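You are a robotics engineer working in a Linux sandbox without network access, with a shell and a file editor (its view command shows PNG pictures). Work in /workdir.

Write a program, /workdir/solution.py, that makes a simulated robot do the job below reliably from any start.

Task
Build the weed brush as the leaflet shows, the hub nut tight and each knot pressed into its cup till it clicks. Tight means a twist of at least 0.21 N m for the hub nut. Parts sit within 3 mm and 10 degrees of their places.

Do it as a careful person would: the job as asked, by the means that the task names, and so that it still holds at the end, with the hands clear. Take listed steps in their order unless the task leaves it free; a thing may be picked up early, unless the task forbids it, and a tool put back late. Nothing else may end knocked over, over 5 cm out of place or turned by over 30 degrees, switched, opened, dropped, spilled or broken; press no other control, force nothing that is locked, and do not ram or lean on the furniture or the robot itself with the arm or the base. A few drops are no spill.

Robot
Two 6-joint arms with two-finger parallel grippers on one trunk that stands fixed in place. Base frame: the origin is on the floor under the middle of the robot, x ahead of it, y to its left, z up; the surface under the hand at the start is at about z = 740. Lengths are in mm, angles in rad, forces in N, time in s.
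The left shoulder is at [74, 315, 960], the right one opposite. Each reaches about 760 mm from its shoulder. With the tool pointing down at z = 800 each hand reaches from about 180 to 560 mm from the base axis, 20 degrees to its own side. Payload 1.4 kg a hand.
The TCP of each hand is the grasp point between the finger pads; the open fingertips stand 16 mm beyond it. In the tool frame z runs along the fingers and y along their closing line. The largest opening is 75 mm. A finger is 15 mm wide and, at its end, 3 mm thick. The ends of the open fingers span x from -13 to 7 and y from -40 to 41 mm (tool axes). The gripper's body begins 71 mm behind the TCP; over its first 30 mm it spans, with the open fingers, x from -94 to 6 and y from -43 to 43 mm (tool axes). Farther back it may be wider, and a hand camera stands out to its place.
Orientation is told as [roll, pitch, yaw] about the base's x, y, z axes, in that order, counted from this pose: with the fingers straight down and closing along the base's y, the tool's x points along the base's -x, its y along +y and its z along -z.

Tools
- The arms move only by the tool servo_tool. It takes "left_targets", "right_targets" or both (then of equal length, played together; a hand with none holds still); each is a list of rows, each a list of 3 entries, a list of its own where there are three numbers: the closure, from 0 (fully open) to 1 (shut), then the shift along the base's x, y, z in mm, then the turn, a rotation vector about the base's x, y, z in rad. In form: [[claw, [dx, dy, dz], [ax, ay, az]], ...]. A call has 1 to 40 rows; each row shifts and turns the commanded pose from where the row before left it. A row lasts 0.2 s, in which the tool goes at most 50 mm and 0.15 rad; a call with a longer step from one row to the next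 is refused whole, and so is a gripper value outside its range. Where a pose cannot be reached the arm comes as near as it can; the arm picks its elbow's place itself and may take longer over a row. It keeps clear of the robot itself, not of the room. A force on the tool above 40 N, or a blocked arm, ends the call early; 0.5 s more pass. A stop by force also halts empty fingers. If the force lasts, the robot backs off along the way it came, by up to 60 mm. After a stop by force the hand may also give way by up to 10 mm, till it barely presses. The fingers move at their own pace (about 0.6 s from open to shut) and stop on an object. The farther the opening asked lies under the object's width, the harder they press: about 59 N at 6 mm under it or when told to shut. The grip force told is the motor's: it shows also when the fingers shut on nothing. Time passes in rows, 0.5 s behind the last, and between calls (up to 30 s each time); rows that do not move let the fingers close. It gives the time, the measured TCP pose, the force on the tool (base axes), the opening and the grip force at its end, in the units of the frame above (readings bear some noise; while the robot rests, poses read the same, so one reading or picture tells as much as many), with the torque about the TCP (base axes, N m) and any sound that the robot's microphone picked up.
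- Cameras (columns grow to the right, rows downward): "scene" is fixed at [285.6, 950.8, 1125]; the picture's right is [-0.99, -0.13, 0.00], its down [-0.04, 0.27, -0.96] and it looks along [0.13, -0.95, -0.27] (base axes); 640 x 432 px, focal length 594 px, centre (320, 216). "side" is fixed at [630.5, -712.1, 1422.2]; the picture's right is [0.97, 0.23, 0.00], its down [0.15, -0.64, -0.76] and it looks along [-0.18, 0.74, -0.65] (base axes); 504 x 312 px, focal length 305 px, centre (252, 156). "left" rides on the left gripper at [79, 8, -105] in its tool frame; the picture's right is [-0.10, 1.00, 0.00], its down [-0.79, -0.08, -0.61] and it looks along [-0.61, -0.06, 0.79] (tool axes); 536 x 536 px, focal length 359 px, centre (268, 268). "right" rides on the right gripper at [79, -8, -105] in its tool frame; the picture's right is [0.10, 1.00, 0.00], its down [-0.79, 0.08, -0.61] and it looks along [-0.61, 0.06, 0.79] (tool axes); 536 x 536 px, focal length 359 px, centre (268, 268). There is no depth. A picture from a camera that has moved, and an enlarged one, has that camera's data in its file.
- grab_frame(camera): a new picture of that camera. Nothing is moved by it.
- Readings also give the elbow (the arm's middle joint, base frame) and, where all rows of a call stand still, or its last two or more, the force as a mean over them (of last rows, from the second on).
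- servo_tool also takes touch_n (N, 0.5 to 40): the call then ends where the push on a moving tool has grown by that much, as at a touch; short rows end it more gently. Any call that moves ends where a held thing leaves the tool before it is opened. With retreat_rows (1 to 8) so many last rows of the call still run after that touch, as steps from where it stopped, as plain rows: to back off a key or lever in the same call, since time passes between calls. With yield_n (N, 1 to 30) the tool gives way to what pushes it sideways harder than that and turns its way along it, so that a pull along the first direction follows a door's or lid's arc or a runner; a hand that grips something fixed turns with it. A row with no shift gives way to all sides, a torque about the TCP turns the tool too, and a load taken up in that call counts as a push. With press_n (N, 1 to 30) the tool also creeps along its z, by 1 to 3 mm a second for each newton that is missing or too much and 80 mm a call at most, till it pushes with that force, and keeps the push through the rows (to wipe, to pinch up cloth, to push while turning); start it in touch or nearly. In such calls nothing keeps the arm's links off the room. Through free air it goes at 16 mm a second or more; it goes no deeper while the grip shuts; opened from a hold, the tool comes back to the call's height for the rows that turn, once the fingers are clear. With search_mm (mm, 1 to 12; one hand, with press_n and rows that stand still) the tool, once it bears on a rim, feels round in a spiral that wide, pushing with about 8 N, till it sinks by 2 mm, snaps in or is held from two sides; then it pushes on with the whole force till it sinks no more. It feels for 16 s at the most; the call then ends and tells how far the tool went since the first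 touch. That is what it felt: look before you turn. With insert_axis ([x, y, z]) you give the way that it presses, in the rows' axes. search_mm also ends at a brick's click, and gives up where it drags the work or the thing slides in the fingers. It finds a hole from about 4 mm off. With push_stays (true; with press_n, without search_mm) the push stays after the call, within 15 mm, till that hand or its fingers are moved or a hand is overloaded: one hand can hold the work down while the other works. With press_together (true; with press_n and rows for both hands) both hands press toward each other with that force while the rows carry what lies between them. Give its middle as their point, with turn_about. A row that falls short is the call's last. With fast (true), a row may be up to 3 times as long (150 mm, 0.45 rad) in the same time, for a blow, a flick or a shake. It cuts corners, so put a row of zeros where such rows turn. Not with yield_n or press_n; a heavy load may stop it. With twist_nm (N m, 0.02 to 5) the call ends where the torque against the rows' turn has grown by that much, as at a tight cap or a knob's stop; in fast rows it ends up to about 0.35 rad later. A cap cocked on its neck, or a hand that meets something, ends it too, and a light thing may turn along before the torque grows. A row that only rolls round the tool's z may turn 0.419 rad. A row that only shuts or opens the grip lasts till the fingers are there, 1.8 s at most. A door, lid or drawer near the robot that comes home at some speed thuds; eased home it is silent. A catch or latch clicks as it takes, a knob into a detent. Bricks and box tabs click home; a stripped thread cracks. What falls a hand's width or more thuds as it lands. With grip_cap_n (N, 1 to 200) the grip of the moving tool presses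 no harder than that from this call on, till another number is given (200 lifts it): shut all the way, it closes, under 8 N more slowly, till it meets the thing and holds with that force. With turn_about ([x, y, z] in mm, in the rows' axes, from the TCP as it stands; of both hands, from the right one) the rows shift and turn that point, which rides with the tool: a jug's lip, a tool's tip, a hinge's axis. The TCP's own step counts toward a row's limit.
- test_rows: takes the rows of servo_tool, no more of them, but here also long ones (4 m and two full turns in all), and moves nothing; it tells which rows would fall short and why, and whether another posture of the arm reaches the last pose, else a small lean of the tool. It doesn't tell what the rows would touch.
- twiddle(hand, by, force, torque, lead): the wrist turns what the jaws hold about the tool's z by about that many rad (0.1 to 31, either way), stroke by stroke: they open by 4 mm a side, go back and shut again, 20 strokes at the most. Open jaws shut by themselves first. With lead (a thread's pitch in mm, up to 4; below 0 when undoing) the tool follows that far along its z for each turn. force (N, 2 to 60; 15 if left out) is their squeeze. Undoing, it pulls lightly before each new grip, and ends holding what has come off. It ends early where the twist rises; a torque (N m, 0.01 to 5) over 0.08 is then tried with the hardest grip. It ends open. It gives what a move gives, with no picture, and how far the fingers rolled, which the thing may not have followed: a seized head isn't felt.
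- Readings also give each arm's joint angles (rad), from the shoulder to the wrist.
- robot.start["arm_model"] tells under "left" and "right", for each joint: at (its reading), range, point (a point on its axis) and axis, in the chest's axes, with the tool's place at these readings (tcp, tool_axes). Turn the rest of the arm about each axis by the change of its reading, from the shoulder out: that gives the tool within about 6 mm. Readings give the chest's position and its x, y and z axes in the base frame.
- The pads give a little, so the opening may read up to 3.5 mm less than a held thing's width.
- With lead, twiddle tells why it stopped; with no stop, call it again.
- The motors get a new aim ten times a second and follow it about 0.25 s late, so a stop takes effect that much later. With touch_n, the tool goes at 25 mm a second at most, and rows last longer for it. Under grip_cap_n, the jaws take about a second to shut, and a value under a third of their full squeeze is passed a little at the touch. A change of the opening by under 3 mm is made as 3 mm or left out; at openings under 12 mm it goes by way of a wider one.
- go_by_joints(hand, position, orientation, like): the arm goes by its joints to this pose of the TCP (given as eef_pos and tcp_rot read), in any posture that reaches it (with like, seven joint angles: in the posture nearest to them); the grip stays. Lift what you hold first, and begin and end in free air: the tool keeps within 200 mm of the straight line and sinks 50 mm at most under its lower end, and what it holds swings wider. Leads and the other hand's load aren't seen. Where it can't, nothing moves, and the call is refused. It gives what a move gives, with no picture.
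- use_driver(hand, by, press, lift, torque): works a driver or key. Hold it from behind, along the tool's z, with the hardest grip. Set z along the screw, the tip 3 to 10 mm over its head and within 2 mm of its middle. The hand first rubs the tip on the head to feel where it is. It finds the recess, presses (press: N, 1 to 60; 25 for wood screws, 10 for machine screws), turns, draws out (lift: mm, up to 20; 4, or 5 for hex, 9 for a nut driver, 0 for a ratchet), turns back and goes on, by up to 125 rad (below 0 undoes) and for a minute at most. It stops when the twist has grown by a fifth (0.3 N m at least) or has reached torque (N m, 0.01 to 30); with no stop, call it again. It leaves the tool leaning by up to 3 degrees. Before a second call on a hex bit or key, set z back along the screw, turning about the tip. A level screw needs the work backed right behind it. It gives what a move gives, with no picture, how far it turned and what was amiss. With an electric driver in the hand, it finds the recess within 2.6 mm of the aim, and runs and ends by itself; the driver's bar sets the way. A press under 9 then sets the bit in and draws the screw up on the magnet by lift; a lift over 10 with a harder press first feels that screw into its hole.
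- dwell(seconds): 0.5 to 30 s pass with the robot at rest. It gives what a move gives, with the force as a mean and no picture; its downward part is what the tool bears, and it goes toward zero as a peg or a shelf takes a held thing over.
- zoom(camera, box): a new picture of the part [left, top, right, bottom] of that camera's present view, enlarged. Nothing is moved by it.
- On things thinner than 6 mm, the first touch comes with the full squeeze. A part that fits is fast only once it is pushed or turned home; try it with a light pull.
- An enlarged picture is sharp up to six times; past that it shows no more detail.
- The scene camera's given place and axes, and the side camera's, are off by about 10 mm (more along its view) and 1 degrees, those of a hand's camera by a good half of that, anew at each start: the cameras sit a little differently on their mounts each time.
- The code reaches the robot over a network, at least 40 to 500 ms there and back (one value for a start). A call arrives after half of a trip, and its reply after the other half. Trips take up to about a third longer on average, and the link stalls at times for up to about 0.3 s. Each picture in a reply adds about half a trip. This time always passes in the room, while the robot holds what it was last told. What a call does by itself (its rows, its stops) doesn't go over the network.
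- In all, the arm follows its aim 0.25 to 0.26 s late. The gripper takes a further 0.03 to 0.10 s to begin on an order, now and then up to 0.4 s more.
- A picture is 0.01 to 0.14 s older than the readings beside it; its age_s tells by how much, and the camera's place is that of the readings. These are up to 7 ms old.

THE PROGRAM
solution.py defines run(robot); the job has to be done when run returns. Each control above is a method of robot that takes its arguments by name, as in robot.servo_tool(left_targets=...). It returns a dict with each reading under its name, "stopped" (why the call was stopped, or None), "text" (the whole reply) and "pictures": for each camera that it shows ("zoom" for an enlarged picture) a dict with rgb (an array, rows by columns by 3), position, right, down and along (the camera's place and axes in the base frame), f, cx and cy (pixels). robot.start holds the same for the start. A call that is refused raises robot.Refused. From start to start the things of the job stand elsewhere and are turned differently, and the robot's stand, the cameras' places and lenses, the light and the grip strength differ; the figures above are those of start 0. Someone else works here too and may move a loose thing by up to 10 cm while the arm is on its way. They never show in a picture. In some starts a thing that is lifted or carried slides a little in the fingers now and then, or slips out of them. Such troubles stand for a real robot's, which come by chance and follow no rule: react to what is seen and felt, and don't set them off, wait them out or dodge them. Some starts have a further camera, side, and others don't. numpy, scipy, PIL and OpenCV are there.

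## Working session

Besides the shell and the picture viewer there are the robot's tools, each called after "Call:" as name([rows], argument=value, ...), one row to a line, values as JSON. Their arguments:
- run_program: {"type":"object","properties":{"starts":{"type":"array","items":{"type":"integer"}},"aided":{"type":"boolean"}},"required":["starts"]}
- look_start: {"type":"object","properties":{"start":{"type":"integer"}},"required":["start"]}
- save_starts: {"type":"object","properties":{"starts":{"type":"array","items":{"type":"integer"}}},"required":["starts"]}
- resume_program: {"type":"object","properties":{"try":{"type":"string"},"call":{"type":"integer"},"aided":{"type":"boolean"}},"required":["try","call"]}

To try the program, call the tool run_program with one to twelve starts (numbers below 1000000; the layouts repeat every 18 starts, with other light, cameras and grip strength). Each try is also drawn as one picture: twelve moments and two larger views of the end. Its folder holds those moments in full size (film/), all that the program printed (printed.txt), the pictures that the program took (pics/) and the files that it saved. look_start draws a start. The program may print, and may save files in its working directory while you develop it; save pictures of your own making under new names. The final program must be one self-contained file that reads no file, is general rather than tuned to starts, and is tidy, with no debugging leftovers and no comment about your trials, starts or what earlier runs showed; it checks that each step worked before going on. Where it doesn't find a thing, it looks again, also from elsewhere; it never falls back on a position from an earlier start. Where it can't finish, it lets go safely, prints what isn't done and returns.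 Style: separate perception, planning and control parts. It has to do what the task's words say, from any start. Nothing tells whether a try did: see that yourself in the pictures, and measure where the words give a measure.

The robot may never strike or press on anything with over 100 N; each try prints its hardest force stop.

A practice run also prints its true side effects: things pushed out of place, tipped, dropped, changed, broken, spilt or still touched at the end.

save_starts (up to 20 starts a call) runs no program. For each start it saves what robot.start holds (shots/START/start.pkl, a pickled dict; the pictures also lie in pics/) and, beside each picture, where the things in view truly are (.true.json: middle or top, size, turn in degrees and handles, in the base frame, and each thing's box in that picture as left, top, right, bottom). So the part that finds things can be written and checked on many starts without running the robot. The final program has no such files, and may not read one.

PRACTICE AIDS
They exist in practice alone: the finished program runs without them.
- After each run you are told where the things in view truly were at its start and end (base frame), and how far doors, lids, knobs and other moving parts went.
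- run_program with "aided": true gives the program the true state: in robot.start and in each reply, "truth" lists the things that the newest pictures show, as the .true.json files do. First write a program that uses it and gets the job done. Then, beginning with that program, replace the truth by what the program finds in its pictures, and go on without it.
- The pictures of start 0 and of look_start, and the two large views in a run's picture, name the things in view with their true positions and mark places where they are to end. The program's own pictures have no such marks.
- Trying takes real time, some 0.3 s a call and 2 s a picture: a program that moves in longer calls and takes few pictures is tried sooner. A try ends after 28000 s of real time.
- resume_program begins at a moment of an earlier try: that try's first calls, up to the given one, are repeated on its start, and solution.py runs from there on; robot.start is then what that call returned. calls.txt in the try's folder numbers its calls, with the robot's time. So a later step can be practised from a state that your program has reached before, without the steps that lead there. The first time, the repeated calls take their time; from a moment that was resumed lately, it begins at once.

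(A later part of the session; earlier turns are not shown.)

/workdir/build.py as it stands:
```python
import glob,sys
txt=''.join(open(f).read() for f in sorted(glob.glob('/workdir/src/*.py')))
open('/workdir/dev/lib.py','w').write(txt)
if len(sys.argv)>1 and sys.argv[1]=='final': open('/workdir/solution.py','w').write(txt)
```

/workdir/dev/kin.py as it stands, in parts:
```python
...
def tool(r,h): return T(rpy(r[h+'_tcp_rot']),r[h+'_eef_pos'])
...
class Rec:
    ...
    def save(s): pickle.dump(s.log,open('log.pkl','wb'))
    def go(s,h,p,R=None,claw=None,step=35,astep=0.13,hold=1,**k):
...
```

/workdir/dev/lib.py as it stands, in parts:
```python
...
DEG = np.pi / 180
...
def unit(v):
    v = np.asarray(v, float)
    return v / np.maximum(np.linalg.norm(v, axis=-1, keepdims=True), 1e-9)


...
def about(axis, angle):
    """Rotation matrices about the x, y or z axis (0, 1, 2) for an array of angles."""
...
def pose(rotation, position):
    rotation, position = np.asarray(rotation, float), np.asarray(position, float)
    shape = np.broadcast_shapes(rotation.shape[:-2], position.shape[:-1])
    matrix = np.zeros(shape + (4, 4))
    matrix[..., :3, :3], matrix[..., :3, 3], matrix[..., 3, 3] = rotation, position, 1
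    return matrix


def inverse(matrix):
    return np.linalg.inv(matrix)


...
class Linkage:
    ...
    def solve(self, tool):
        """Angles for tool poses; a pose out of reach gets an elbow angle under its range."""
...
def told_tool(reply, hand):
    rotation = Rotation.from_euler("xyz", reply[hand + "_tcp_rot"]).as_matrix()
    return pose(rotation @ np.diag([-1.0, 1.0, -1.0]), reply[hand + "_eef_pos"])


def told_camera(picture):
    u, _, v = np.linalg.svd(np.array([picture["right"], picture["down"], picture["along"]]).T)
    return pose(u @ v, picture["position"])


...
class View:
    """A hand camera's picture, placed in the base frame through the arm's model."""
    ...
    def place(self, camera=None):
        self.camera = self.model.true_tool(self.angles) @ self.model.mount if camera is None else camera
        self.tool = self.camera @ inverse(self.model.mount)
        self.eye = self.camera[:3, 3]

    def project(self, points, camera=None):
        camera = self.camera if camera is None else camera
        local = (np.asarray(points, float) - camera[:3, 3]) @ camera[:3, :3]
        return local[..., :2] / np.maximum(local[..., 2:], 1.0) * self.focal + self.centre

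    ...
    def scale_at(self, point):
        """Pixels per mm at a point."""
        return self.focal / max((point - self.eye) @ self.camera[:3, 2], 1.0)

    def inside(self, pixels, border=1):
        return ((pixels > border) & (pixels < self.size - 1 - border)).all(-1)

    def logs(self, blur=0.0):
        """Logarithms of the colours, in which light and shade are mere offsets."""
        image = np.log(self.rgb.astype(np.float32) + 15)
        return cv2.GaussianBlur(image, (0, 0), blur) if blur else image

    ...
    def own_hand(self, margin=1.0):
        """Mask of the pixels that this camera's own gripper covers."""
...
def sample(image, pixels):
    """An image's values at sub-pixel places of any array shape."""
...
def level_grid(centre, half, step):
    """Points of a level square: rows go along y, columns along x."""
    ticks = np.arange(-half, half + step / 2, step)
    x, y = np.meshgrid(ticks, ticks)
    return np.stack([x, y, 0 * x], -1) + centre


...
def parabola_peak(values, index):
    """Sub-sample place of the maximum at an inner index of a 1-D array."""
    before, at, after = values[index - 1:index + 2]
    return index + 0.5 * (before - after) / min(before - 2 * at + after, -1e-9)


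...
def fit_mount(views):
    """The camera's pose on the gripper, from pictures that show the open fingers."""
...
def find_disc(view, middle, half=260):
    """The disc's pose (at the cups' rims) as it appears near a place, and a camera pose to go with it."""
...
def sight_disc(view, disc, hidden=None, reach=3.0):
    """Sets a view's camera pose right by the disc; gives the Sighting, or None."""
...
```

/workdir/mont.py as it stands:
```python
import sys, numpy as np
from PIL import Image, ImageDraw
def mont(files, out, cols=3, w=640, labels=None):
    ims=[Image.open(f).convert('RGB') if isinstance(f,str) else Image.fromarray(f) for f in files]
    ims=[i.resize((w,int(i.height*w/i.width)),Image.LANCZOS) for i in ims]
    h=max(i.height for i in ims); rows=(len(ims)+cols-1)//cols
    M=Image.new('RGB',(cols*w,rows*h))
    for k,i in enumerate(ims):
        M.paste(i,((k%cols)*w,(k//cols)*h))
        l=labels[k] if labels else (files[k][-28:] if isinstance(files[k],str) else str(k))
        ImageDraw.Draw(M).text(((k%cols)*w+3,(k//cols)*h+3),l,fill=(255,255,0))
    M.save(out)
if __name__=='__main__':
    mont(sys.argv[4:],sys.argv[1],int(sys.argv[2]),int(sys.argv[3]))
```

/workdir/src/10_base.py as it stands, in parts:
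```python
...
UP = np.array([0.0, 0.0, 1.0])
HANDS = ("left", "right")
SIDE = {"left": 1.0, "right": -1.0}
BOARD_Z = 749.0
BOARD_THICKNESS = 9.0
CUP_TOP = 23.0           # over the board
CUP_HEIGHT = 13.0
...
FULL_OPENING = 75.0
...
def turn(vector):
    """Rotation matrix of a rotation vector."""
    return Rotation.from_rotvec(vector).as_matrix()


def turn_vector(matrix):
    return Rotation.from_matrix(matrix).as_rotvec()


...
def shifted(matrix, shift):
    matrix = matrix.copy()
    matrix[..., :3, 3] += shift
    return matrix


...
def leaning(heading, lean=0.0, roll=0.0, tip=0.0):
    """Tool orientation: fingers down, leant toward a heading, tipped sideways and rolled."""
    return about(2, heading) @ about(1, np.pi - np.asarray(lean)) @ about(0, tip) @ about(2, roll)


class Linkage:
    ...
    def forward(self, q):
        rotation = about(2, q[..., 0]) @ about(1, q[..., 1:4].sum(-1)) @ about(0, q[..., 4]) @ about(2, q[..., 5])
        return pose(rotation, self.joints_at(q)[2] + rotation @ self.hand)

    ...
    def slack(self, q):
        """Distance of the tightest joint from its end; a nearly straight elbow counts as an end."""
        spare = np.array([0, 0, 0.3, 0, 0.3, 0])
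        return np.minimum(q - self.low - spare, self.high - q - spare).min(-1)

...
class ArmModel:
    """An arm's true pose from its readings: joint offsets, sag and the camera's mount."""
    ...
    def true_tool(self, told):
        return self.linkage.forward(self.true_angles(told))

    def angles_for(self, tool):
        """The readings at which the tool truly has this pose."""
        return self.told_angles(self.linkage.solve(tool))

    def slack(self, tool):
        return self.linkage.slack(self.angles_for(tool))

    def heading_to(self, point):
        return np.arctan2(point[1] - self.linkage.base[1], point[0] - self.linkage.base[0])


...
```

View /workdir/tmp/a.png

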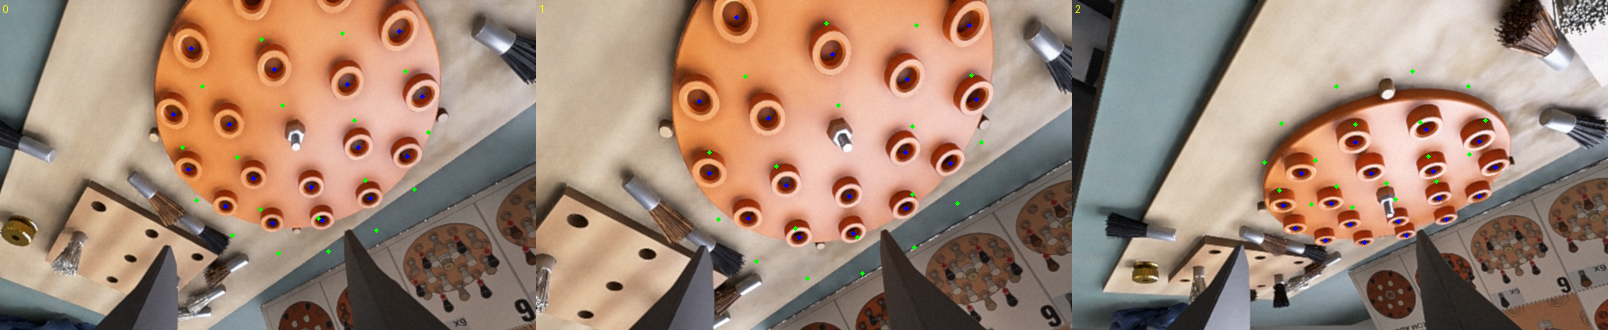

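```bash
cd /workdir; cat > tmp/t.py <<'E'
import sys,pickle,time; sys.path.insert(0,'/workdir/dev'); sys.path.insert(0,'/workdir')
from lib import *
np.set_printoptions(precision=2,suppress=True,linewidth=200)
for s in (3,0):
  L=pickle.load(open(f'runs/004_start{s}/log.pkl','rb')); st=L[0][2]
  models,disc=pickle.load(open(f'tmp/model{s}.pkl','rb')); i=0
  for n,k,r in L:
    if n=='servo_tool': last=r
    if n=='grab_frame' and k['camera']=='left':
        if i in(9,10,11,16,17,18):
            v=View(r['pictures']['left'],models['left'],75); print(s,i,v.angles/DEG,np.array(last['left_joint angles'])/DEG,last['left_wrist_force'],last['left_moment'])
        i+=1
E
python3 tmp/t.py; grep ^left runs/004_start3/printed.txt | sed -n '12,15p;20,24p'|cut -c1-130
```

```text
3 9 [-45.67  31.46  89.12  40.38 -15.53  20.65] [ 45.61  31.63   0.    88.92  40.51 105.6  -20.68] [0.4, -0.8, 0.9] [-0.03, 0.03, -0.03]
3 10 [-30.65  56.05  30.24  89.51   5.8   12.83] [ 30.6   56.09   0.    30.42  89.5   84.28 -12.78] [-3.2, 2.7, -0.7] [0.04, -0.02, -0.01]
3 11 [-26.27  48.24  47.63  78.5   13.45  24.64] [ 26.18  48.41   0.    47.38  78.61  76.6  -24.69] [-2.7, 1.3, -2.2] [0.03, -0.01, 0.01]
3 16 [-35.11  23.19  93.22  44.06  -9.02 -74.96] [35.12 23.32  0.   93.11 44.   98.89 74.89] [0.4, -1.2, 1.7] [-0.03, 0.02, 0.02]
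3 17 [-39.38  67.2   20.47  89.78  -8.64  -1.57] [39.3  67.49  0.   20.11 90.01 98.61  1.6 ] [1.3, -1.9, -0.9] [-0.01, 0.07, 0.05]
3 18 [-30.44   0.26 124.39  21.85   5.72  15.65] [ 30.42   0.4    0.   123.87  21.49  84.28 -15.7 ] [-1.6, 0.6, -1.3] [0.02, -0.07, 0.01]
0 9 [-45.61  31.93  88.74  40.53 -15.61  20.49] [ 45.72  32.09   0.    88.29  40.79 105.71 -20.4 ] [0.3, -1.1, 0.3] [-0.01, 0.0, 0.02]
0 10 [-30.77  54.06  33.22  86.73   5.67  12.95] [ 30.83  54.09   0.    33.12  86.8   84.4  -12.89] [-0.7, 0.7, 0.6] [0.01, 0.01, -0.01]
0 11 [-26.19  48.1   47.61  78.21  13.31  24.8 ] [ 26.3   48.13   0.    47.5   78.21  76.78 -24.69] [2.2, -0.9, -0.4] [-0.01, -0.01, -0.01]
0 16 [-35.25  23.22  93.2   44.15  -8.91 -75.32] [35.12 23.09  0.   93.28 44.12 98.78 75.29] [2.2, -1.1, 0.4] [0.0, 0.0, 0.0]
0 17 [-39.39  63.57  24.86  86.55  -8.43  -1.65] [39.42 63.83  0.   24.52 86.8  98.49  1.72] [0.0, 0.8, -1.5] [-0.03, -0.02, -0.03]
0 18 [-30.2    1.38 122.31  22.7    6.12  15.73] [ 30.31   1.38   0.   122.1   22.8   84.   -15.58] [1.2, -1.1, 0.0] [0.02, 0.0, 0.0]
left t 24.7 err [-0.7  1.7 -0.7] [-0.1 -0.  -0.1] F [0.4, -0.8, 0.9] w 75.1 0.1 None []
left t 26.7 err [-3.5  4.1 -5.2] [0.9 1.  0. ] F [-3.2, 2.7, -0.7] w 75.1 0.1 None []
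left t 28.1 err [-2.6  1.9 -6.2] [0.5 0.8 0.1] F [-2.7, 1.3, -2.2] w 75.1 0.0 None []
left t 30.5 err [ 2.2  0.7 -1.4] [-0.   0.3 -0.3] F [0.7, -1.7, 0.3] w 75.1 0.1 None []
left t 40.6 err [ 2.8  2.  -3.3] [ 0.3  0.1 -0.2] F [0.4, -1.2, 1.7] w 75.1 0.0 None []
left t 43.8 err [ -1.9   5.3 -10.6] [ 1.2  1.6 -0.1] F [1.3, -1.9, -0.9] w 75.1 0.0 None []
left t 45.9 err [-2.   3.4 -4.9] [ 0.1 -0.4  0.1] F [-1.6, 0.6, -1.3] w 75.1 0.0 None []
left t 48.6 err [ 2.8 -0.7 -3.4] [-0.1 -0.4  0.3] F [-0.3, -0.2, 0.2] w 75.1 0.1 None []
```

```bash
cd /workdir; cat > solution.py <<'E'
import sys,time; sys.path.insert(0,'/workdir/dev')
from kin import *
def run(robot):
    sys.stdout=open('out.txt','w')
    L=pickle.load(open('/workdir/runs/004_start3/log.pkl','rb'))
    P=[k['cmd']['left'] for n,k,r in L if n=='grab_frame' and k['camera']=='left']
    R=Rec(robot); h='left'
    for i in (9,10,16,17,18,11):
        R.go(h,P[i][:3,3],P[i][:3,:3])
        if i in(10,17,18,11):
            R.grab_frame(camera=h); R.grab_frame(camera=h)
            for t in(.5,1,3): R.dwell(seconds=t); R.grab_frame(camera=h)
    R.save(); sys.stdout.flush()
E
cat > tmp/t.py <<'E'
import sys,pickle,time,glob; sys.path.insert(0,'/workdir/dev'); sys.path.insert(0,'/workdir')
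from lib import *
np.set_printoptions(precision=2,suppress=True,linewidth=200)
s=3
L=pickle.load(open(sorted(glob.glob('runs/*/log.pkl'))[-1],'rb')); st=L[0][2]
models,disc=pickle.load(open(f'tmp/model{s}.pkl','rb'))
for n,k,r in L:
    if 'time_s' in r: last=r
    if n=='servo_tool': print('move',len(k['left_targets']),r['time_s'],np.array(r['left_joint angles'])/DEG)
    if n=='grab_frame':
        h=k['camera']; m=models[h]; v=View(r['pictures'][h],m,75); a=v.tool.copy()
        f=find_disc(v,[475,30]); v.place(disc@inverse(f[0])@f[1]); x=sight_disc(v,disc)
        print(last['time_s'],'read',v.angles/DEG,'true',m.linkage.solve(v.tool)/DEG,'dp',v.tool[:3,3]-a[:3,3],'mount',(inverse(told_tool(last,h))@told_camera(r['pictures'][h]))[:3,3])
E
```

```text
(no output)
```

Call:
run_program(starts=[3])

```text
start 3: the program ran to its end; ended at 42 s after 38 calls; force stops 0; side effects: none; picture: runs/006_start3/film.png
truly, at the start (base frame, mm): drive hub middle [433.0, 404.0, 756.0], turned -123.0 degrees; hub nut middle [356.0, -261.0, 759.0], turned 12.0 degrees; white knot middle [410.0, 225.0, 779.0], turned -90.0 degrees; white knot middle [368.0, 267.0, 758.0], turned -163.0 degrees; white knot middle [410.0, 337.0, 779.0], turned -90.0 degrees; white knot middle [586.0, -231.0, 758.0], turned 4.0 degrees; white knot middle [410.0, -221.0, 779.0], turned -90.0 degrees; white knot middle [591.0, -282.0, 758.0], turned -31.0 degrees; brown knot middle [470.0, 197.0, 758.0], turned 77.0 degrees; brown knot middle [470.0, 281.0, 779.0], turned -90.0 degrees; brown knot middle [519.0, 371.0, 758.0], turned 59.0 degrees; brown knot middle [449.0, -117.0, 758.0], turned 93.0 degrees; brown knot middle [572.0, -162.0, 758.0], turned 150.0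 degrees; brown knot middle [531.0, -351.0, 758.0], turned -173.0 degrees; black knot middle [579.0, 177.0, 758.0], turned 124.0 degrees; black knot middle [530.0, 281.0, 779.0], turned -90.0 degrees
truly, at the end (base frame, mm): drive hub middle [433.0, 404.0, 756.0], turned -123.0 degrees; hub nut middle [356.0, -261.0, 759.0], turned 12.0 degrees; white knot middle [410.0, 225.0, 779.0], turned -90.0 degrees; white knot middle [368.0, 267.0, 758.0], turned -163.0 degrees; white knot middle [410.0, 337.0, 779.0], turned -90.0 degrees; white knot middle [586.0, -231.0, 758.0], turned 4.0 degrees; white knot middle [410.0, -221.0, 779.0], turned -90.0 degrees; white knot middle [591.0, -282.0, 758.0], turned -31.0 degrees; brown knot middle [470.0, 197.0, 758.0], turned 77.0 degrees; brown knot middle [470.0, 281.0, 779.0], turned -90.0 degrees; brown knot middle [519.0, 371.0, 758.0], turned 59.0 degrees; brown knot middle [449.0, -117.0, 758.0], turned 93.0 degrees; brown knot middle [572.0, -162.0, 758.0], turned 150.0 degrees; brown knot middle [531.0, -351.0, 758.0], turned -173.0 degrees; black knot middle [579.0, 177.0, 758.0], turned 124.0 degrees; black knot middle [530.0, 281.0, 779.0], turned -90.0 degrees
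```

```bash
cd /workdir; python3 tmp/t.py
```

```text
move 11 2.8 [ 45.61  31.91   0.    87.89  41.42 105.48 -20.23]
move 6 4.6 [ 31.    56.89   0.    29.91  89.32  84.51 -13.41]
4.6 read [-31.02  56.81  30.1   88.84   5.51  13.37] true [-32.45  56.11  28.21  84.51   4.29  12.36] dp [ 7.4  -5.4  12.64] mount [  76.23    7.11 -100.41]
4.6 read [-31.02  56.69  30.32  88.48   5.51  13.37] true [-32.43  55.83  29.59  83.87   4.3   12.35] dp [ 5.77 -4.2   9.09] mount [ 75.77   7.21 -99.98]
6.0 read [-30.98  55.48  31.04  87.79   5.51  13.04] true [-32.43  53.79  34.63  82.37   4.3   12.05] dp [-2.19  0.51 -2.39] mount [  77.44    7.39 -100.69]
7.7 read [-30.98  55.5   31.    87.82   5.51  13.03] true [-32.43  53.67  34.88  82.24   4.3   12.05] dp [-2.29  0.59 -2.44] mount [  77.37    7.32 -100.67]
11.4 read [-30.97  55.46  31.1   87.8    5.51  13.04] true [-32.42  53.7   34.83  82.29   4.31  12.04] dp [-2.21  0.57 -2.48] mount [  77.43    7.18 -100.8 ]
move 13 14.7 [35.58 23.49  0.   93.11 44.29 99.29 75.4 ]
move 12 17.8 [39.71 63.71  0.   26.13 86.17 99.12  1.78]
17.8 read [-39.78  62.35  27.35  85.    -9.04  -1.7 ] true [-40.96  60.27  29.41  78.97 -10.14  -2.68] dp [ 5.19 -3.11  7.54] mount [  76.4     7.36 -103.98]
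17.8 read [-39.8   62.66  26.2   85.25  -9.08  -1.72] true [-40.96  60.35  29.33  79.01 -10.13  -2.68] dp [ 3.56 -1.55  4.94] mount [  75.05    7.37 -105.09]
19.2 read [-39.81  62.67  27.32  85.15  -9.07  -1.74] true [-40.93  59.39  34.39  77.89 -10.11  -2.61] dp [-2.19  3.97 -3.99] mount [  77.04    7.09 -101.28]
20.9 read [-39.81  62.67  27.32  85.15  -9.07  -1.74] true [-40.94  59.47  34.24  77.98 -10.13  -2.63] dp [-2.19  3.89 -4.  ] mount [  77.1     7.17 -101.28]
24.6 read [-39.81  62.65  27.38  85.11  -9.07  -1.73] true [-40.96  59.45  34.29  77.95 -10.15  -2.64] dp [-2.26  3.79 -3.95] mount [  77.09    6.98 -101.2 ]
move 6 26.5 [ 31.     0.97   0.   124.5   20.91  84.91 -15.58]
26.5 read [-30.99   0.75 124.15  21.22   5.14  15.58] true [-32.56   0.19 129.77  17.56   3.81  14.89] dp [-24.05  14.44 -27.77] mount [  75.12    7.62 -102.15]
26.5 read [-31.08   0.78 124.67  21.19   5.05  15.51] true [-32.6    0.23 129.1   17.47   3.76  14.85] dp [-18.09  10.89 -20.82] mount [  78.1     6.4  -101.71]
27.8 read [-31.03   0.78 124.46  21.12   5.09  15.57] true [-32.64   0.25 124.94  17.58   3.79  14.77] dp [-0.29 -1.2   1.77] mount [  77.59    7.06 -101.07]
29.5 read [-31.03   0.77 124.44  21.11   5.09  15.56] true [-32.66   0.24 124.89  17.61   3.75  14.75] dp [-0.31 -1.21  1.88] mount [  77.64    7.05 -100.99]
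33.2 read [-31.02   0.74 124.4   21.13   5.08  15.57] true [-32.62   0.24 124.81  17.6    3.79  14.77] dp [-0.14 -1.34  1.91] mount [  77.83    6.95 -100.9 ]
move 5 35.0 [ 26.59  46.7    0.    48.19  76.89  77.18 -24.58]
35.0 read [-26.67  46.45  48.62  76.65  12.9   24.57] true [-28.19  46.01  49.35  72.71  11.64  23.53] dp [-0.69 -0.95 -0.18] mount [  77.4     6.87 -100.61]
35.0 read [-26.68  46.48  48.7   76.72  12.9   24.58] true [-28.19  45.94  49.62  72.66  11.64  23.55] dp [-0.74 -0.8  -0.19] mount [  77.73    6.73 -100.35]
36.3 read [-26.68  46.48  48.73  76.73  12.89  24.57] true [-28.15  46.01  49.61  72.74  11.7   23.62] dp [-0.77 -0.51 -0.54] mount [  77.12    6.87 -100.78]
38.0 read [-26.68  46.45  48.81  76.7   12.9   24.58] true [-28.11  46.02  49.62  72.76  11.74  23.65] dp [-0.67 -0.42 -0.49] mount [  77.19    6.93 -100.81]
41.7 read [-26.67  46.49  48.82  76.72  12.9   24.59] true [-28.1   46.06  49.61  72.81  11.75  23.66] dp [-0.7  -0.39 -0.48] mount [  77.17    7.03 -100.72]
```

```bash
cd /workdir
cat > tmp/t.py <<'E'
import sys,pickle,time,glob; sys.path.insert(0,'/workdir/dev'); sys.path.insert(0,'/workdir')
from lib import *
from mont import mont
np.set_printoptions(precision=2,suppress=True,linewidth=200)
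obs=[]
for s in (0,1,3):
  L=pickle.load(open(f'runs/004_start{s}/log.pkl','rb')); st=L[0][2]
  models,disc=pickle.load(open(f'tmp/model{s}.pkl','rb')); D=pose(np.eye(3),[500,30,772]); ims=[]
  for n,k,r in L:
    if n=='grab_frame':
        h=k['camera']; m=models[h]; v=View(r['pictures'][h],m,75)
        f=find_disc(v,[475,30]); v.place(D@inverse(f[0])@f[1]); x=sight_disc(v,D)
        if x is None: continue
        g=v.logs(.6)[...,0]; own=v.own_hand(3)
        rad=np.linalg.norm(level_grid(np.zeros(3),13,.5),axis=-1); a=(rad<6.5)*1.; b=((rad>8.5)&(rad<12))*1.; K=(b/b.sum()-a/a.sum()).astype(np.float32)
        for hx in(410,470,530):
            for hy in(225,281,337,-165,-221,-277):
                G=level_grid([hx,hy,761],25,.5); u=v.project(G)
                if not v.inside(u).all() or sample(own,u).any() or unit(v.eye-G[50,50])[2]<.5: continue
                im=sample(g,u); R=cv2.matchTemplate(im,K,cv2.TM_CCOEFF_NORMED); i,j=np.unravel_index(R.argmax(),R.shape)
                if R.max()>.75 and 0<min(i,j) and max(i,j)<len(R)-1:
                    p=G[26,26]+[parabola_peak(R[i],j)*.5,parabola_peak(R[:,j],i)*.5,0]; obs.append((hx,hy,v.eye.copy(),p,s))
print(len(obs))
def res(x):
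    R=[]
    for hx,hy,e,p,s in obs:
        P=np.array([500,30,772])+(np.array([hx,hy,761])-[500+x[0],30+x[1],772+x[2]])/(1+x[3]*.01)@about(2,x[4]*DEG)
        q=e+(p-e)*(P[2]-e[2])/(p[2]-e[2]); R+=list((q-P)[:2])
    return np.array(R)
r=least_squares(res,np.zeros(5),loss='soft_l1',f_scale=.5); print('disc dx dy dz scale% yaw',r.x,np.median(np.abs(r.fun)), np.sqrt(np.diag(np.linalg.inv(r.jac.T@r.jac)))*.5)
E
python3 tmp/t.py
```

```text
68
disc dx dy dz scale% yaw [ 5.36 -0.23 -1.39  0.02  0.01] 0.15835531366998623 [0.17 0.07 0.21 0.13 0.02]
```

```bash
cd /workdir; df -h . | tail -1; sed -i 's/^CUP_TOP = 23.0 /CUP_TOP = 22.0 /' src/10_base.py; cat > src/60_control.py <<'E'

# ======================================================================================
# Control: moving the hands and taking pictures
# ======================================================================================

STILL = [0.0, 0.0, 0.0]


class Rig:
    """The robot, its latest readings and its two hands."""

    def __init__(self, robot):
        self.robot, self.reply = robot, robot.start
        self.hands = {name: Hand(self, name) for name in HANDS}

    def servo(self, rows, **options):
        """Plays rows, given by hand name, in as many calls as they need."""
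        length = max(len(part) for part in rows.values())
        for first in range(0, length, 40):
            targets = {name + "_targets": (part + [[part[-1][0], STILL, STILL]] * (length - len(part)))[first:first + 40]
                       for name, part in rows.items()}
            self.reply = self.robot.servo_tool(**targets, **options)
            if self.reply["stopped"]:
                break
        return self.reply

    def wait(self, seconds):
        self.reply = self.robot.dwell(seconds=seconds)


class Hand:
    """One arm, commanded in true poses."""

    def __init__(self, rig, name):
        self.rig, self.name = rig, name
        self.model = ArmModel(name, rig.reply)
        self.closure = 0.0

    def reading(self, key):
        return self.rig.reply[f"{self.name}_{key}"]

    @property
    def angles(self):
        return self.model.linkage.solve(told_tool(self.rig.reply, self.name))

    @property
    def tool(self):
        return self.model.true_tool(self.angles)

    @property
    def opening(self):
        return self.reading("grip_width")

    def rows(self, path, speed=1.0):
        """Eased rows along a fine path of joint readings that begins where the arm is."""
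        linkage = self.model.linkage
        poses = linkage.forward(path)
        turns = np.linalg.norm(turn_vector(poses[1:, :3, :3] @ poses[:-1, :3, :3].transpose(0, 2, 1)), axis=1)
        shifts = np.linalg.norm(np.diff(poses[:, :3, 3], axis=0), axis=1)
        effort = np.max([shifts / 42, turns / 0.14, np.abs(np.diff(path, axis=0)).max(1) / (9 * DEG)], axis=0)
        effort = np.r_[0, np.cumsum(effort / speed + 1e-6)]
        count = int(np.ceil(effort[-1]))
        while True:
            pace = np.minimum(np.minimum(0.5 * (1 + np.arange(count)), 0.3 * (count - np.arange(count))), 1)
            if pace.sum() >= effort[-1]:
                break
            count += 1
        stops = np.r_[0, np.cumsum(pace)] * effort[-1] / pace.sum()
        poses = linkage.forward(np.stack([np.interp(stops, effort, joint) for joint in path.T], 1))
        return [[self.closure, (b[:3, 3] - a[:3, 3]).tolist(), turn_vector(b[:3, :3] @ a[:3, :3].T).tolist()]
                for a, b in zip(poses, poses[1:])]

    def follow(self, path, speed=1.0, rest=0, **options):
        return self.rig.servo({self.name: self.rows(path, speed) + [[self.closure, STILL, STILL]] * rest}, **options)

    def swing_path(self, *goals):
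        """Joint readings along straight runs in joint space through true poses."""
        corners = [self.angles] + [self.model.angles_for(goal) for goal in goals]
        return np.concatenate([np.linspace(a, b, 25) for a, b in zip(corners, corners[1:])])

    def line_path(self, *goals):
        """Joint readings along straight lines of the TCP through true poses."""
        corners = [self.tool] + list(goals)
        path = self.model.angles_for(np.concatenate([poses_between(a, b, 25) for a, b in zip(corners, corners[1:])]))
        return path + (self.angles - path[0]) * np.linspace(1, 0, len(path))[:, None]

    def swing(self, *goals, **options):
        return self.follow(self.swing_path(*goals), **options)

    def line(self, *goals, **options):
        return self.follow(self.line_path(*goals), **options)

    def settle(self, goal, tolerance=0.8, tries=3):
        """Takes out what the soft joints have left between the tool and its goal."""
        for attempt in range(tries):
            tool = self.tool
            turned = np.linalg.norm(turn_vector(goal[:3, :3] @ tool[:3, :3].T))
            if np.linalg.norm(goal[:3, 3] - tool[:3, 3]) < tolerance and turned < tolerance * DEG:
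                break
            self.line(poses_between(tool, goal, 11)[10 if attempt == 0 else 7])

    def set_opening(self, width):
        """The opening that the next rows ask for."""
        self.closure = float(np.clip(1 - width / FULL_OPENING, 0, 1))

    def grip(self, width, **options):
        self.set_opening(width)
        return self.rig.servo({self.name: [[self.closure, STILL, STILL]] * 2}, **options)

    def look(self):
        picture = self.rig.robot.grab_frame(camera=self.name)["pictures"][self.name]
        return View(picture, self.model, self.opening)

    def look_closely(self, points, margin):
        """An enlarged picture that holds points, with a margin in mm round them."""
        view = View(self.rig.robot.start["pictures"][self.name], self.model, self.opening)
        view.place(self.tool @ self.model.mount)
        points = np.reshape(points, (-1, 3))
        pixels = view.project(points)
        spare = margin * max(view.scale_at(point) for point in points)
        half = np.clip(np.ptp(pixels, axis=0).max() / 2 + spare, view.size[0] / 12, view.size[0] / 2)
        middle = np.clip((pixels.min(0) + pixels.max(0)) / 2, half, view.size - half)
        box = [int(round(edge)) for edge in np.r_[middle - half, middle + half]]
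        return View(self.rig.robot.zoom(camera=self.name, box=box)["pictures"]["zoom"], self.model, self.opening)

E
cat >> src/10_base.py <<'E'

def poses_between(first, second, count):
    """Poses along the straight line and the shortest turn from one pose to another."""
    share = np.linspace(0, 1, count)[:, None]
    rotation = turn(share * turn_vector(second[:3, :3] @ first[:3, :3].T)) @ first[:3, :3]
    return pose(rotation, first[:3, 3] + share * (second[:3, 3] - first[:3, 3]))

E
cat > src/40_plan.py <<'E'

# ======================================================================================
# Planning: where to look from, how to grip, and what is in the way
# ======================================================================================

def rest_pose(model):
    """Where a hand waits, clear of the work and of the other hand."""
    heading = SIDE[model.hand] * 25 * DEG
    place = model.linkage.base + [240 * np.cos(heading), 240 * np.sin(heading), 20]
    return pose(leaning(heading), place)


def aimed_pose(model, target, distance, lean=0.0, roll=0.0, tip=0.0, sight=(-0.28, 0.0, 0.96)):
    """A tool pose that has a target at a distance from the camera, along a line of sight (tool axes)."""
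    place = target
    for _ in range(6):
        rotation = leaning(model.heading_to(place), lean, roll, tip)
        tool = pose(rotation, target - rotation @ (distance * unit(sight) + model.mount[:3, 3]))
        place = tool[:3, 3] - rotation @ model.linkage.hand
    return tool


def calibration_poses(model, middle):
    """Varied views of the disc, the far ones first."""
    side = SIDE[model.hand]
    wishes = [(400, 12, 0, 0), (340, 15, 50, -12), (310, 20, 95, -20), (320, 25, 40, 15),
              (300, 32, 0, 0), (300, 25, -45, -12), (320, 20, -95, 15), (250, 15, -15, 0)]
    poses = []
    for distance, lean, roll, tip in wishes:
        for extra in range(0, 30, 3):
            tool = aimed_pose(model, middle, distance, (lean + extra) * DEG, side * roll * DEG, side * tip * DEG)
            tool[2, 3] = max(tool[2, 3], BOARD_Z + 130)
            if model.slack(tool) > 8 * DEG:
                poses.append(tool)
                break
    return poses

E
cat > src/80_job.py <<'E'

# ======================================================================================
# The job
# ======================================================================================

class Trouble(Exception):
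    """A step that did not work out."""


class Job:
    def __init__(self, robot):
        self.rig = Rig(robot)
        self.hands = self.rig.hands
        self.models = {name: hand.model for name, hand in self.hands.items()}
        self.disc = None
        self.finger_mounts, self.sightings = {}, []

    def rest_both(self):
        for hand in self.hands.values():
            hand.set_opening(FULL_OPENING)
        self.rig.servo({name: hand.rows(hand.swing_path(rest_pose(hand.model))) for name, hand in self.hands.items()})

    def seek_disc(self, hand):
        """Looks along the bench, from high up, until the disc shows."""
        for x, y in itertools.product((480, 400, 580), (0, 150, -150)):
            spot = np.array([x, y, BOARD_Z])
            poses = [aimed_pose(hand.model, spot, 430, lean * DEG) for lean in range(5, 50, 5)]
            reachable = [tool for tool in poses if hand.model.slack(tool) > 5 * DEG]
            if reachable:
                hand.swing(reachable[0], rest=2)
                view = hand.look()
                found = find_disc(view, spot)
                if found:
                    return view, found[0]
        raise Trouble("the disc is not to be seen")

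    def calibrate(self):
        """Finds the disc and learns from it, and from the fingers, where the hands truly are."""
        views = {}
        for name, hand in self.hands.items():
            view, self.disc = self.seek_disc(hand)
            views[name] = [view]
            for tool in calibration_poses(hand.model, self.disc[:3, 3]):
                hand.swing(tool, rest=2)
                views[name].append(hand.look())
            hand.swing(shifted(hand.tool, 50 * UP), rest_pose(hand.model))
            hand.model.mount = self.finger_mounts[name] = fit_mount(views[name])
        for name in HANDS:
            for view in views[name]:
                view.place()
                found = find_disc(view, self.disc[:3, 3], half=220)
                if found:
                    view.place(self.disc @ inverse(found[0]) @ found[1])
                    self.sightings += filter(None, [sight_disc(view, self.disc)])
            if sum(sighting.view.model.hand == name for sighting in self.sightings) < 4:
                raise Trouble(f"the {name} camera does not show the disc well enough")
        self.disc = calibrate(self.models, self.finger_mounts, self.sightings, self.disc)

E
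cat > dev/devtools.py <<'E'
import sys,pickle,time,os,glob,traceback
sys.path.insert(0,'/workdir'); sys.path.insert(0,'/workdir/dev')
import numpy as np, cv2
import lib
from lib import *
np.set_printoptions(precision=2,suppress=True,linewidth=220)
class Recorder:
    "wraps the robot; logs calls compactly to out.txt"
    def __init__(s,robot): s.r=robot; s.start=robot.start; s.Refused=robot.Refused; s.n=0; s.t0=time.time()
    def __getattr__(s,name):
        def f(**k):
            r=getattr(s.r,name)(**k); s.n+=1
            if 'time_s' in r:
                hs=[h for h in HANDS if h+'_targets' in k or k.get('hand')==h]
                extra=[l for l in r['text'].split('\n') if not l.startswith(('left_','right_','chest','time_s','left joints','right joints'))]
                o={a:b for a,b in k.items() if not a.endswith('targets')}
                print(f"  #{s.n} t={r['time_s']}",name if name!='servo_tool' else '',*[f"{h[0]}[{len(k.get(h+'_targets',[]))}] p={r[h+'_eef_pos']} F={r[h+'_wrist_force']} w={r[h+'_grip_width']}/{r[h+'_finger_force']}" for h in hs],o or '',r['stopped'] or '',extra or '',flush=True)
            return r
        return f
def begin(robot):
    sys.stdout=open('out.txt','w'); return Recorder(robot)
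def save_state(job,name='state.pkl',**more):
    pickle.dump(dict(models=job.models,disc=job.disc,finger_mounts=job.finger_mounts,start=job.rig.robot.start,**more),open(name,'wb'))
def load_state(robot,path):
    S=pickle.load(open(path,'rb')); reply=robot.start; robot.start=S['start']; job=Job(robot); job.rig.reply=reply
    job.models=S['models']; job.disc=S['disc']; job.finger_mounts=S['finger_mounts']
    for n,h in job.hands.items(): h.model=job.models[n]; h.set_opening(h.opening if h.reading('finger_force')<2 else 0)
    return job,S
def scene_zoom(robot,p,half,cam='scene'):
    pic=robot.start['pictures'][cam]; C=told_camera(pic); x=(np.array(p)-C[:3,3])@C[:3,:3]; u=x[:2]/x[2]*pic['f']+[pic['cx'],pic['cy']]; s=half*pic['f']/x[2]
    H,W=pic['rgb'].shape[:2]; u=np.clip(u,[s*1.48,s],[W-s*1.48,H-s])
    return robot.zoom(camera=cam,box=[int(u[0]-s*1.48),int(u[1]-s),int(u[0]+s*1.48),int(u[1]+s)])
def truth(s):
    import json
    return json.load(open(f'/workdir/shots/{s%18}/pics/000_scene.true.json'))['things']
E
python3 build.py; cat > tmp/t.py <<'E'
from devtools import *
import json
st=pickle.load(open('shots/0/start.pkl','rb')); m=ArmModel('left',st); mr=ArmModel('right',st)
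for mm in(m,mr):
  for x in(505,455):
    print(mm.hand,x)
    for t in calibration_poses(mm,np.array([x,30,771.])): print('  ',t[:3,3],mm.angles_for(t)/DEG)
print(m.angles_for(rest_pose(m))/DEG)
P=np.array([t['centre'] for s in range(18) for t in truth(s)]); print(P.min(0),P.max(0))
E
cd /workdir; PYTHONPATH=dev python3 tmp/t.py
```

```text
/dev/vda        252G  1.8G   80G   3% /Traceback (most recent call last):
  File "/workdir/tmp/t.py", line 1, in <module>
    from devtools import *
  File "/workdir/dev/devtools.py", line 3, in <module>
    import numpy as np, cv2
ModuleNotFoundError: No module named 'cv2'
```

```bash
cd /workdir; cat > py <<'E'
#!/bin/bash
cd /workdir; PYTHONPATH=/workdir/dev:/workdir:$PYTHONPATH exec python3 "$@"
E
chmod +x py; ./py tmp/t.py
```

```text
left 505
   [ 400.75   86.35 1026.92] [-32.09  23.88  64.3   73.82   0.     0.  ]
   [425.53  51.34 978.36] [-43.01  30.36  68.89  65.75 -12.    50.  ]
   [415.49  44.2  942.38] [-48.66  19.06  99.88  41.04 -19.98  95.06]
   [439.47 117.16 942.92] [-23.59  17.53  94.25  43.2   14.98  39.95]
   [414.49  77.75 924.13] [-32.09  14.18 104.44  29.39   0.01   0.01]
   [417.62  36.55 933.  ] [-36.92  22.33  90.02  42.66 -11.99 -44.99]
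   [460.12  88.31 960.82] [-17.03  21.12  91.04  47.84  14.99 -95.03]
   [480.64  38.39 904.97] [-30.57  50.13  49.32  65.55  -0.   -15.  ]
left 455
   [ 365.1    84.22 1032.76] [-35.27  20.25  67.71  77.04   0.     0.  ]
   [377.29  57.05 978.36] [-47.16  19.85  84.07  61.08 -12.    50.01]
   [366.97  51.55 942.38] [-53.34   9.81 111.65  38.5  -19.96  95.12]
   [393.16 119.81 942.92] [-26.04   8.39 105.57  41.01  14.95  39.89]
   [367.29  82.71 924.13] [-35.26   5.34 114.91  27.76   0.02   0.03]
   [368.21  42.05 933.  ] [-40.52  13.2  102.1   39.7  -11.99 -44.97]
   [411.98  89.69 960.82] [-18.87  11.73 103.24  45.01  14.98 -95.06]
   [431.12  39.67 904.97] [-33.61  37.52  71.07  56.41  -0.   -15.  ]
right 505
   [ 406.94  -35.41 1026.91] [37.31 34.3  48.29 79.41 -0.   -0.  ]
   [427.73   2.96 978.26] [ 47.62  40.61  52.39  72.    12.   -50.  ]
   [416.58   9.74 942.07] [ 52.94  26.59  89.28  44.12  19.99 -95.04]
   [449.04 -62.83 943.04] [ 29.37  25.22  83.58  46.19 -14.99 -39.97]
   [419.83 -25.6  924.27] [37.31 21.38 94.82 31.8  -0.   -0.01]
   [419.1   15.76 933.04] [41.8  30.09 78.63 46.28 12.   44.99]
   [466.64 -33.27 960.4 ] [ 23.13  28.88  79.92  51.19 -14.99  95.02]
   [470.95  11.28 901.59] [35.86 48.22 54.32 56.46  0.   15.  ]
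right 455
   [ 360.96  -41.07 1026.91] [40.68 22.5  66.26 73.24 -0.   -0.  ]
   [379.9   -2.59 978.26] [ 51.79  28.95  71.05  65.    12.   -50.  ]
   [368.5    2.67 942.07] [ 57.55  17.81 101.63  40.53  19.98 -95.07]
   [403.55 -65.41 943.04] [ 32.15  16.39  95.71  42.89 -14.97 -39.94]
   [373.25 -30.52 924.27] [ 40.68  13.07 105.78  29.15  -0.01  -0.01]
   [370.2   10.21 933.04] [45.52 21.1  91.71 42.19 11.99 44.99]
   [419.17 -34.74 960.4 ] [ 25.41  19.73  93.04  47.22 -14.99  95.04]
   [432.82  18.12 904.91] [39.12 48.25 52.7  64.04  0.   15.  ]
[ 25.     2.55 101.99  75.46   0.     0.  ]
[ 199. -410.  754.] [715. 404. 780.]
```

```bash
cd /workdir; cat > tmp/t.py <<'E'
from devtools import *
from PIL import Image,ImageDraw
im=Image.new('RGB',(1920,1020),'white'); D=ImageDraw.Draw(im)
for s in range(18):
    T=truth(s); xs=sorted(set(t['centre'][0] for t in T if t['tilt']==0 and 'knot' in t['name']))
    odd=[(t['name'],t['centre'],t['tilt'],round(np.hypot(t['centre'][0]-60,abs(t['centre'][1])-300))) for t in T if t['centre'][2] not in(758,779,780,759,756) or t['tilt'] not in(0,85) or np.hypot(t['centre'][0]-60,abs(t['centre'][1])-300)>575 or t['centre'][0]<280]
    print(s,xs,sum(t['tilt']==0 and 'knot' in t['name'] for t in T),[t['centre'][:2] for t in T[:2]],odd)
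E
./py tmp/t.py
```

```text
0 [410.0, 470.0, 530.0] 7 [[348.0, 200.0], [595.0, -333.0]] [('white knot', [619.0, -129.0, 758.0], 85, 585)]
1 [410.0, 470.0, 530.0] 6 [[340.0, 378.0], [587.0, -284.0]] []
2 [331.0, 420.0, 480.0] 3 [[289.0, -10.0], [303.0, 85.0]] []
3 [410.0, 470.0, 530.0] 5 [[433.0, 404.0], [356.0, -261.0]] []
4 [360.0, 420.0, 480.0] 5 [[296.0, -63.0], [276.0, -368.0]] [('hub nut', [276.0, -368.0, 759.0], 0, 226)]
5 [360.0, 420.0, 480.0] 4 [[305.0, 256.0], [579.0, -336.0]] []
6 [360.0, 420.0, 480.0] 6 [[270.0, 192.0], [294.0, -178.0]] [('drive hub', [270.0, 192.0, 755.0], 21, 236), ('white knot', [275.0, 54.0, 756.0], 81, 327)]
7 [410.0, 470.0] 5 [[345.0, 230.0], [357.0, -105.0]] [('brown knot', [334.0, -54.0, 757.0], 82, 368)]
8 [360.0, 420.0] 4 [[278.0, 190.0], [296.0, -147.0]] [('drive hub', [278.0, 190.0, 756.0], 0, 244), ('brown knot', [578.0, -189.0, 758.0], 84, 530)]
9 [406.0, 410.0, 470.0] 4 [[338.0, 82.0], [329.0, -272.0]] []
10 [460.0, 520.0] 5 [[390.0, 204.0], [518.0, -370.0]] [('white knot', [634.0, -256.0, 758.0], 85, 576), ('brown knot', [652.0, 218.0, 758.0], 85, 598), ('brown knot', [384.0, -292.0, 757.0], 82, 324), ('black knot', [635.0, 297.0, 758.0], 85, 575)]
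11 [360.0, 420.0, 480.0] 6 [[384.0, 392.0], [296.0, -205.0]] []
12 [410.0, 470.0] 3 [[342.0, -91.0], [436.0, -344.0]] []
13 [410.0, 470.0, 530.0] 5 [[343.0, 322.0], [598.0, -293.0]] []
14 [360.0, 420.0, 480.0] 5 [[305.0, 383.0], [444.0, -315.0]] []
15 [360.0, 363.0, 420.0] 4 [[270.0, 136.0], [299.0, -103.0]] [('drive hub', [270.0, 136.0, 755.0], 22, 266)]
16 [303.0, 343.0, 346.0, 385.0, 428.0, 658.0] 6 [[199.0, 39.0], [486.0, -192.0]] [('drive hub', [199.0, 39.0, 754.0], 20, 296), ('white knot', [634.0, -186.0, 758.0], 85, 585), ('white knot', [658.0, -291.0, 779.0], 0, 598), ('white knot', [541.0, -313.0, 754.0], 75, 481), ('brown knot', [715.0, -99.0, 758.0], 85, 685), ('brown knot', [597.0, -367.0, 755.0], 95, 541)]
17 [360.0, 420.0] 5 [[484.0, 339.0], [308.0, -217.0]] []
```

```bash
cd /workdir; ls; wc -l src/*.py dev/*.py; cat build.py
```

```text
build.py
dev
mont.py
pics
py
runs
shots
solution.py
src
start0
tmp
  234 src/10_base.py
  330 src/20_view.py
   37 src/40_plan.py
  125 src/60_control.py
   58 src/80_job.py
   35 dev/devtools.py
   51 dev/disc0.py
   46 dev/kin.py
  784 dev/lib.py
   16 dev/vis0.py
 1716 total
import glob,sys
txt=''.join(open(f).read() for f in sorted(glob.glob('/workdir/src/*.py')))
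open('/workdir/dev/lib.py','w').write(txt)
if len(sys.argv)>1 and sys.argv[1]=='final': open('/workdir/solution.py','w').write(txt)
```

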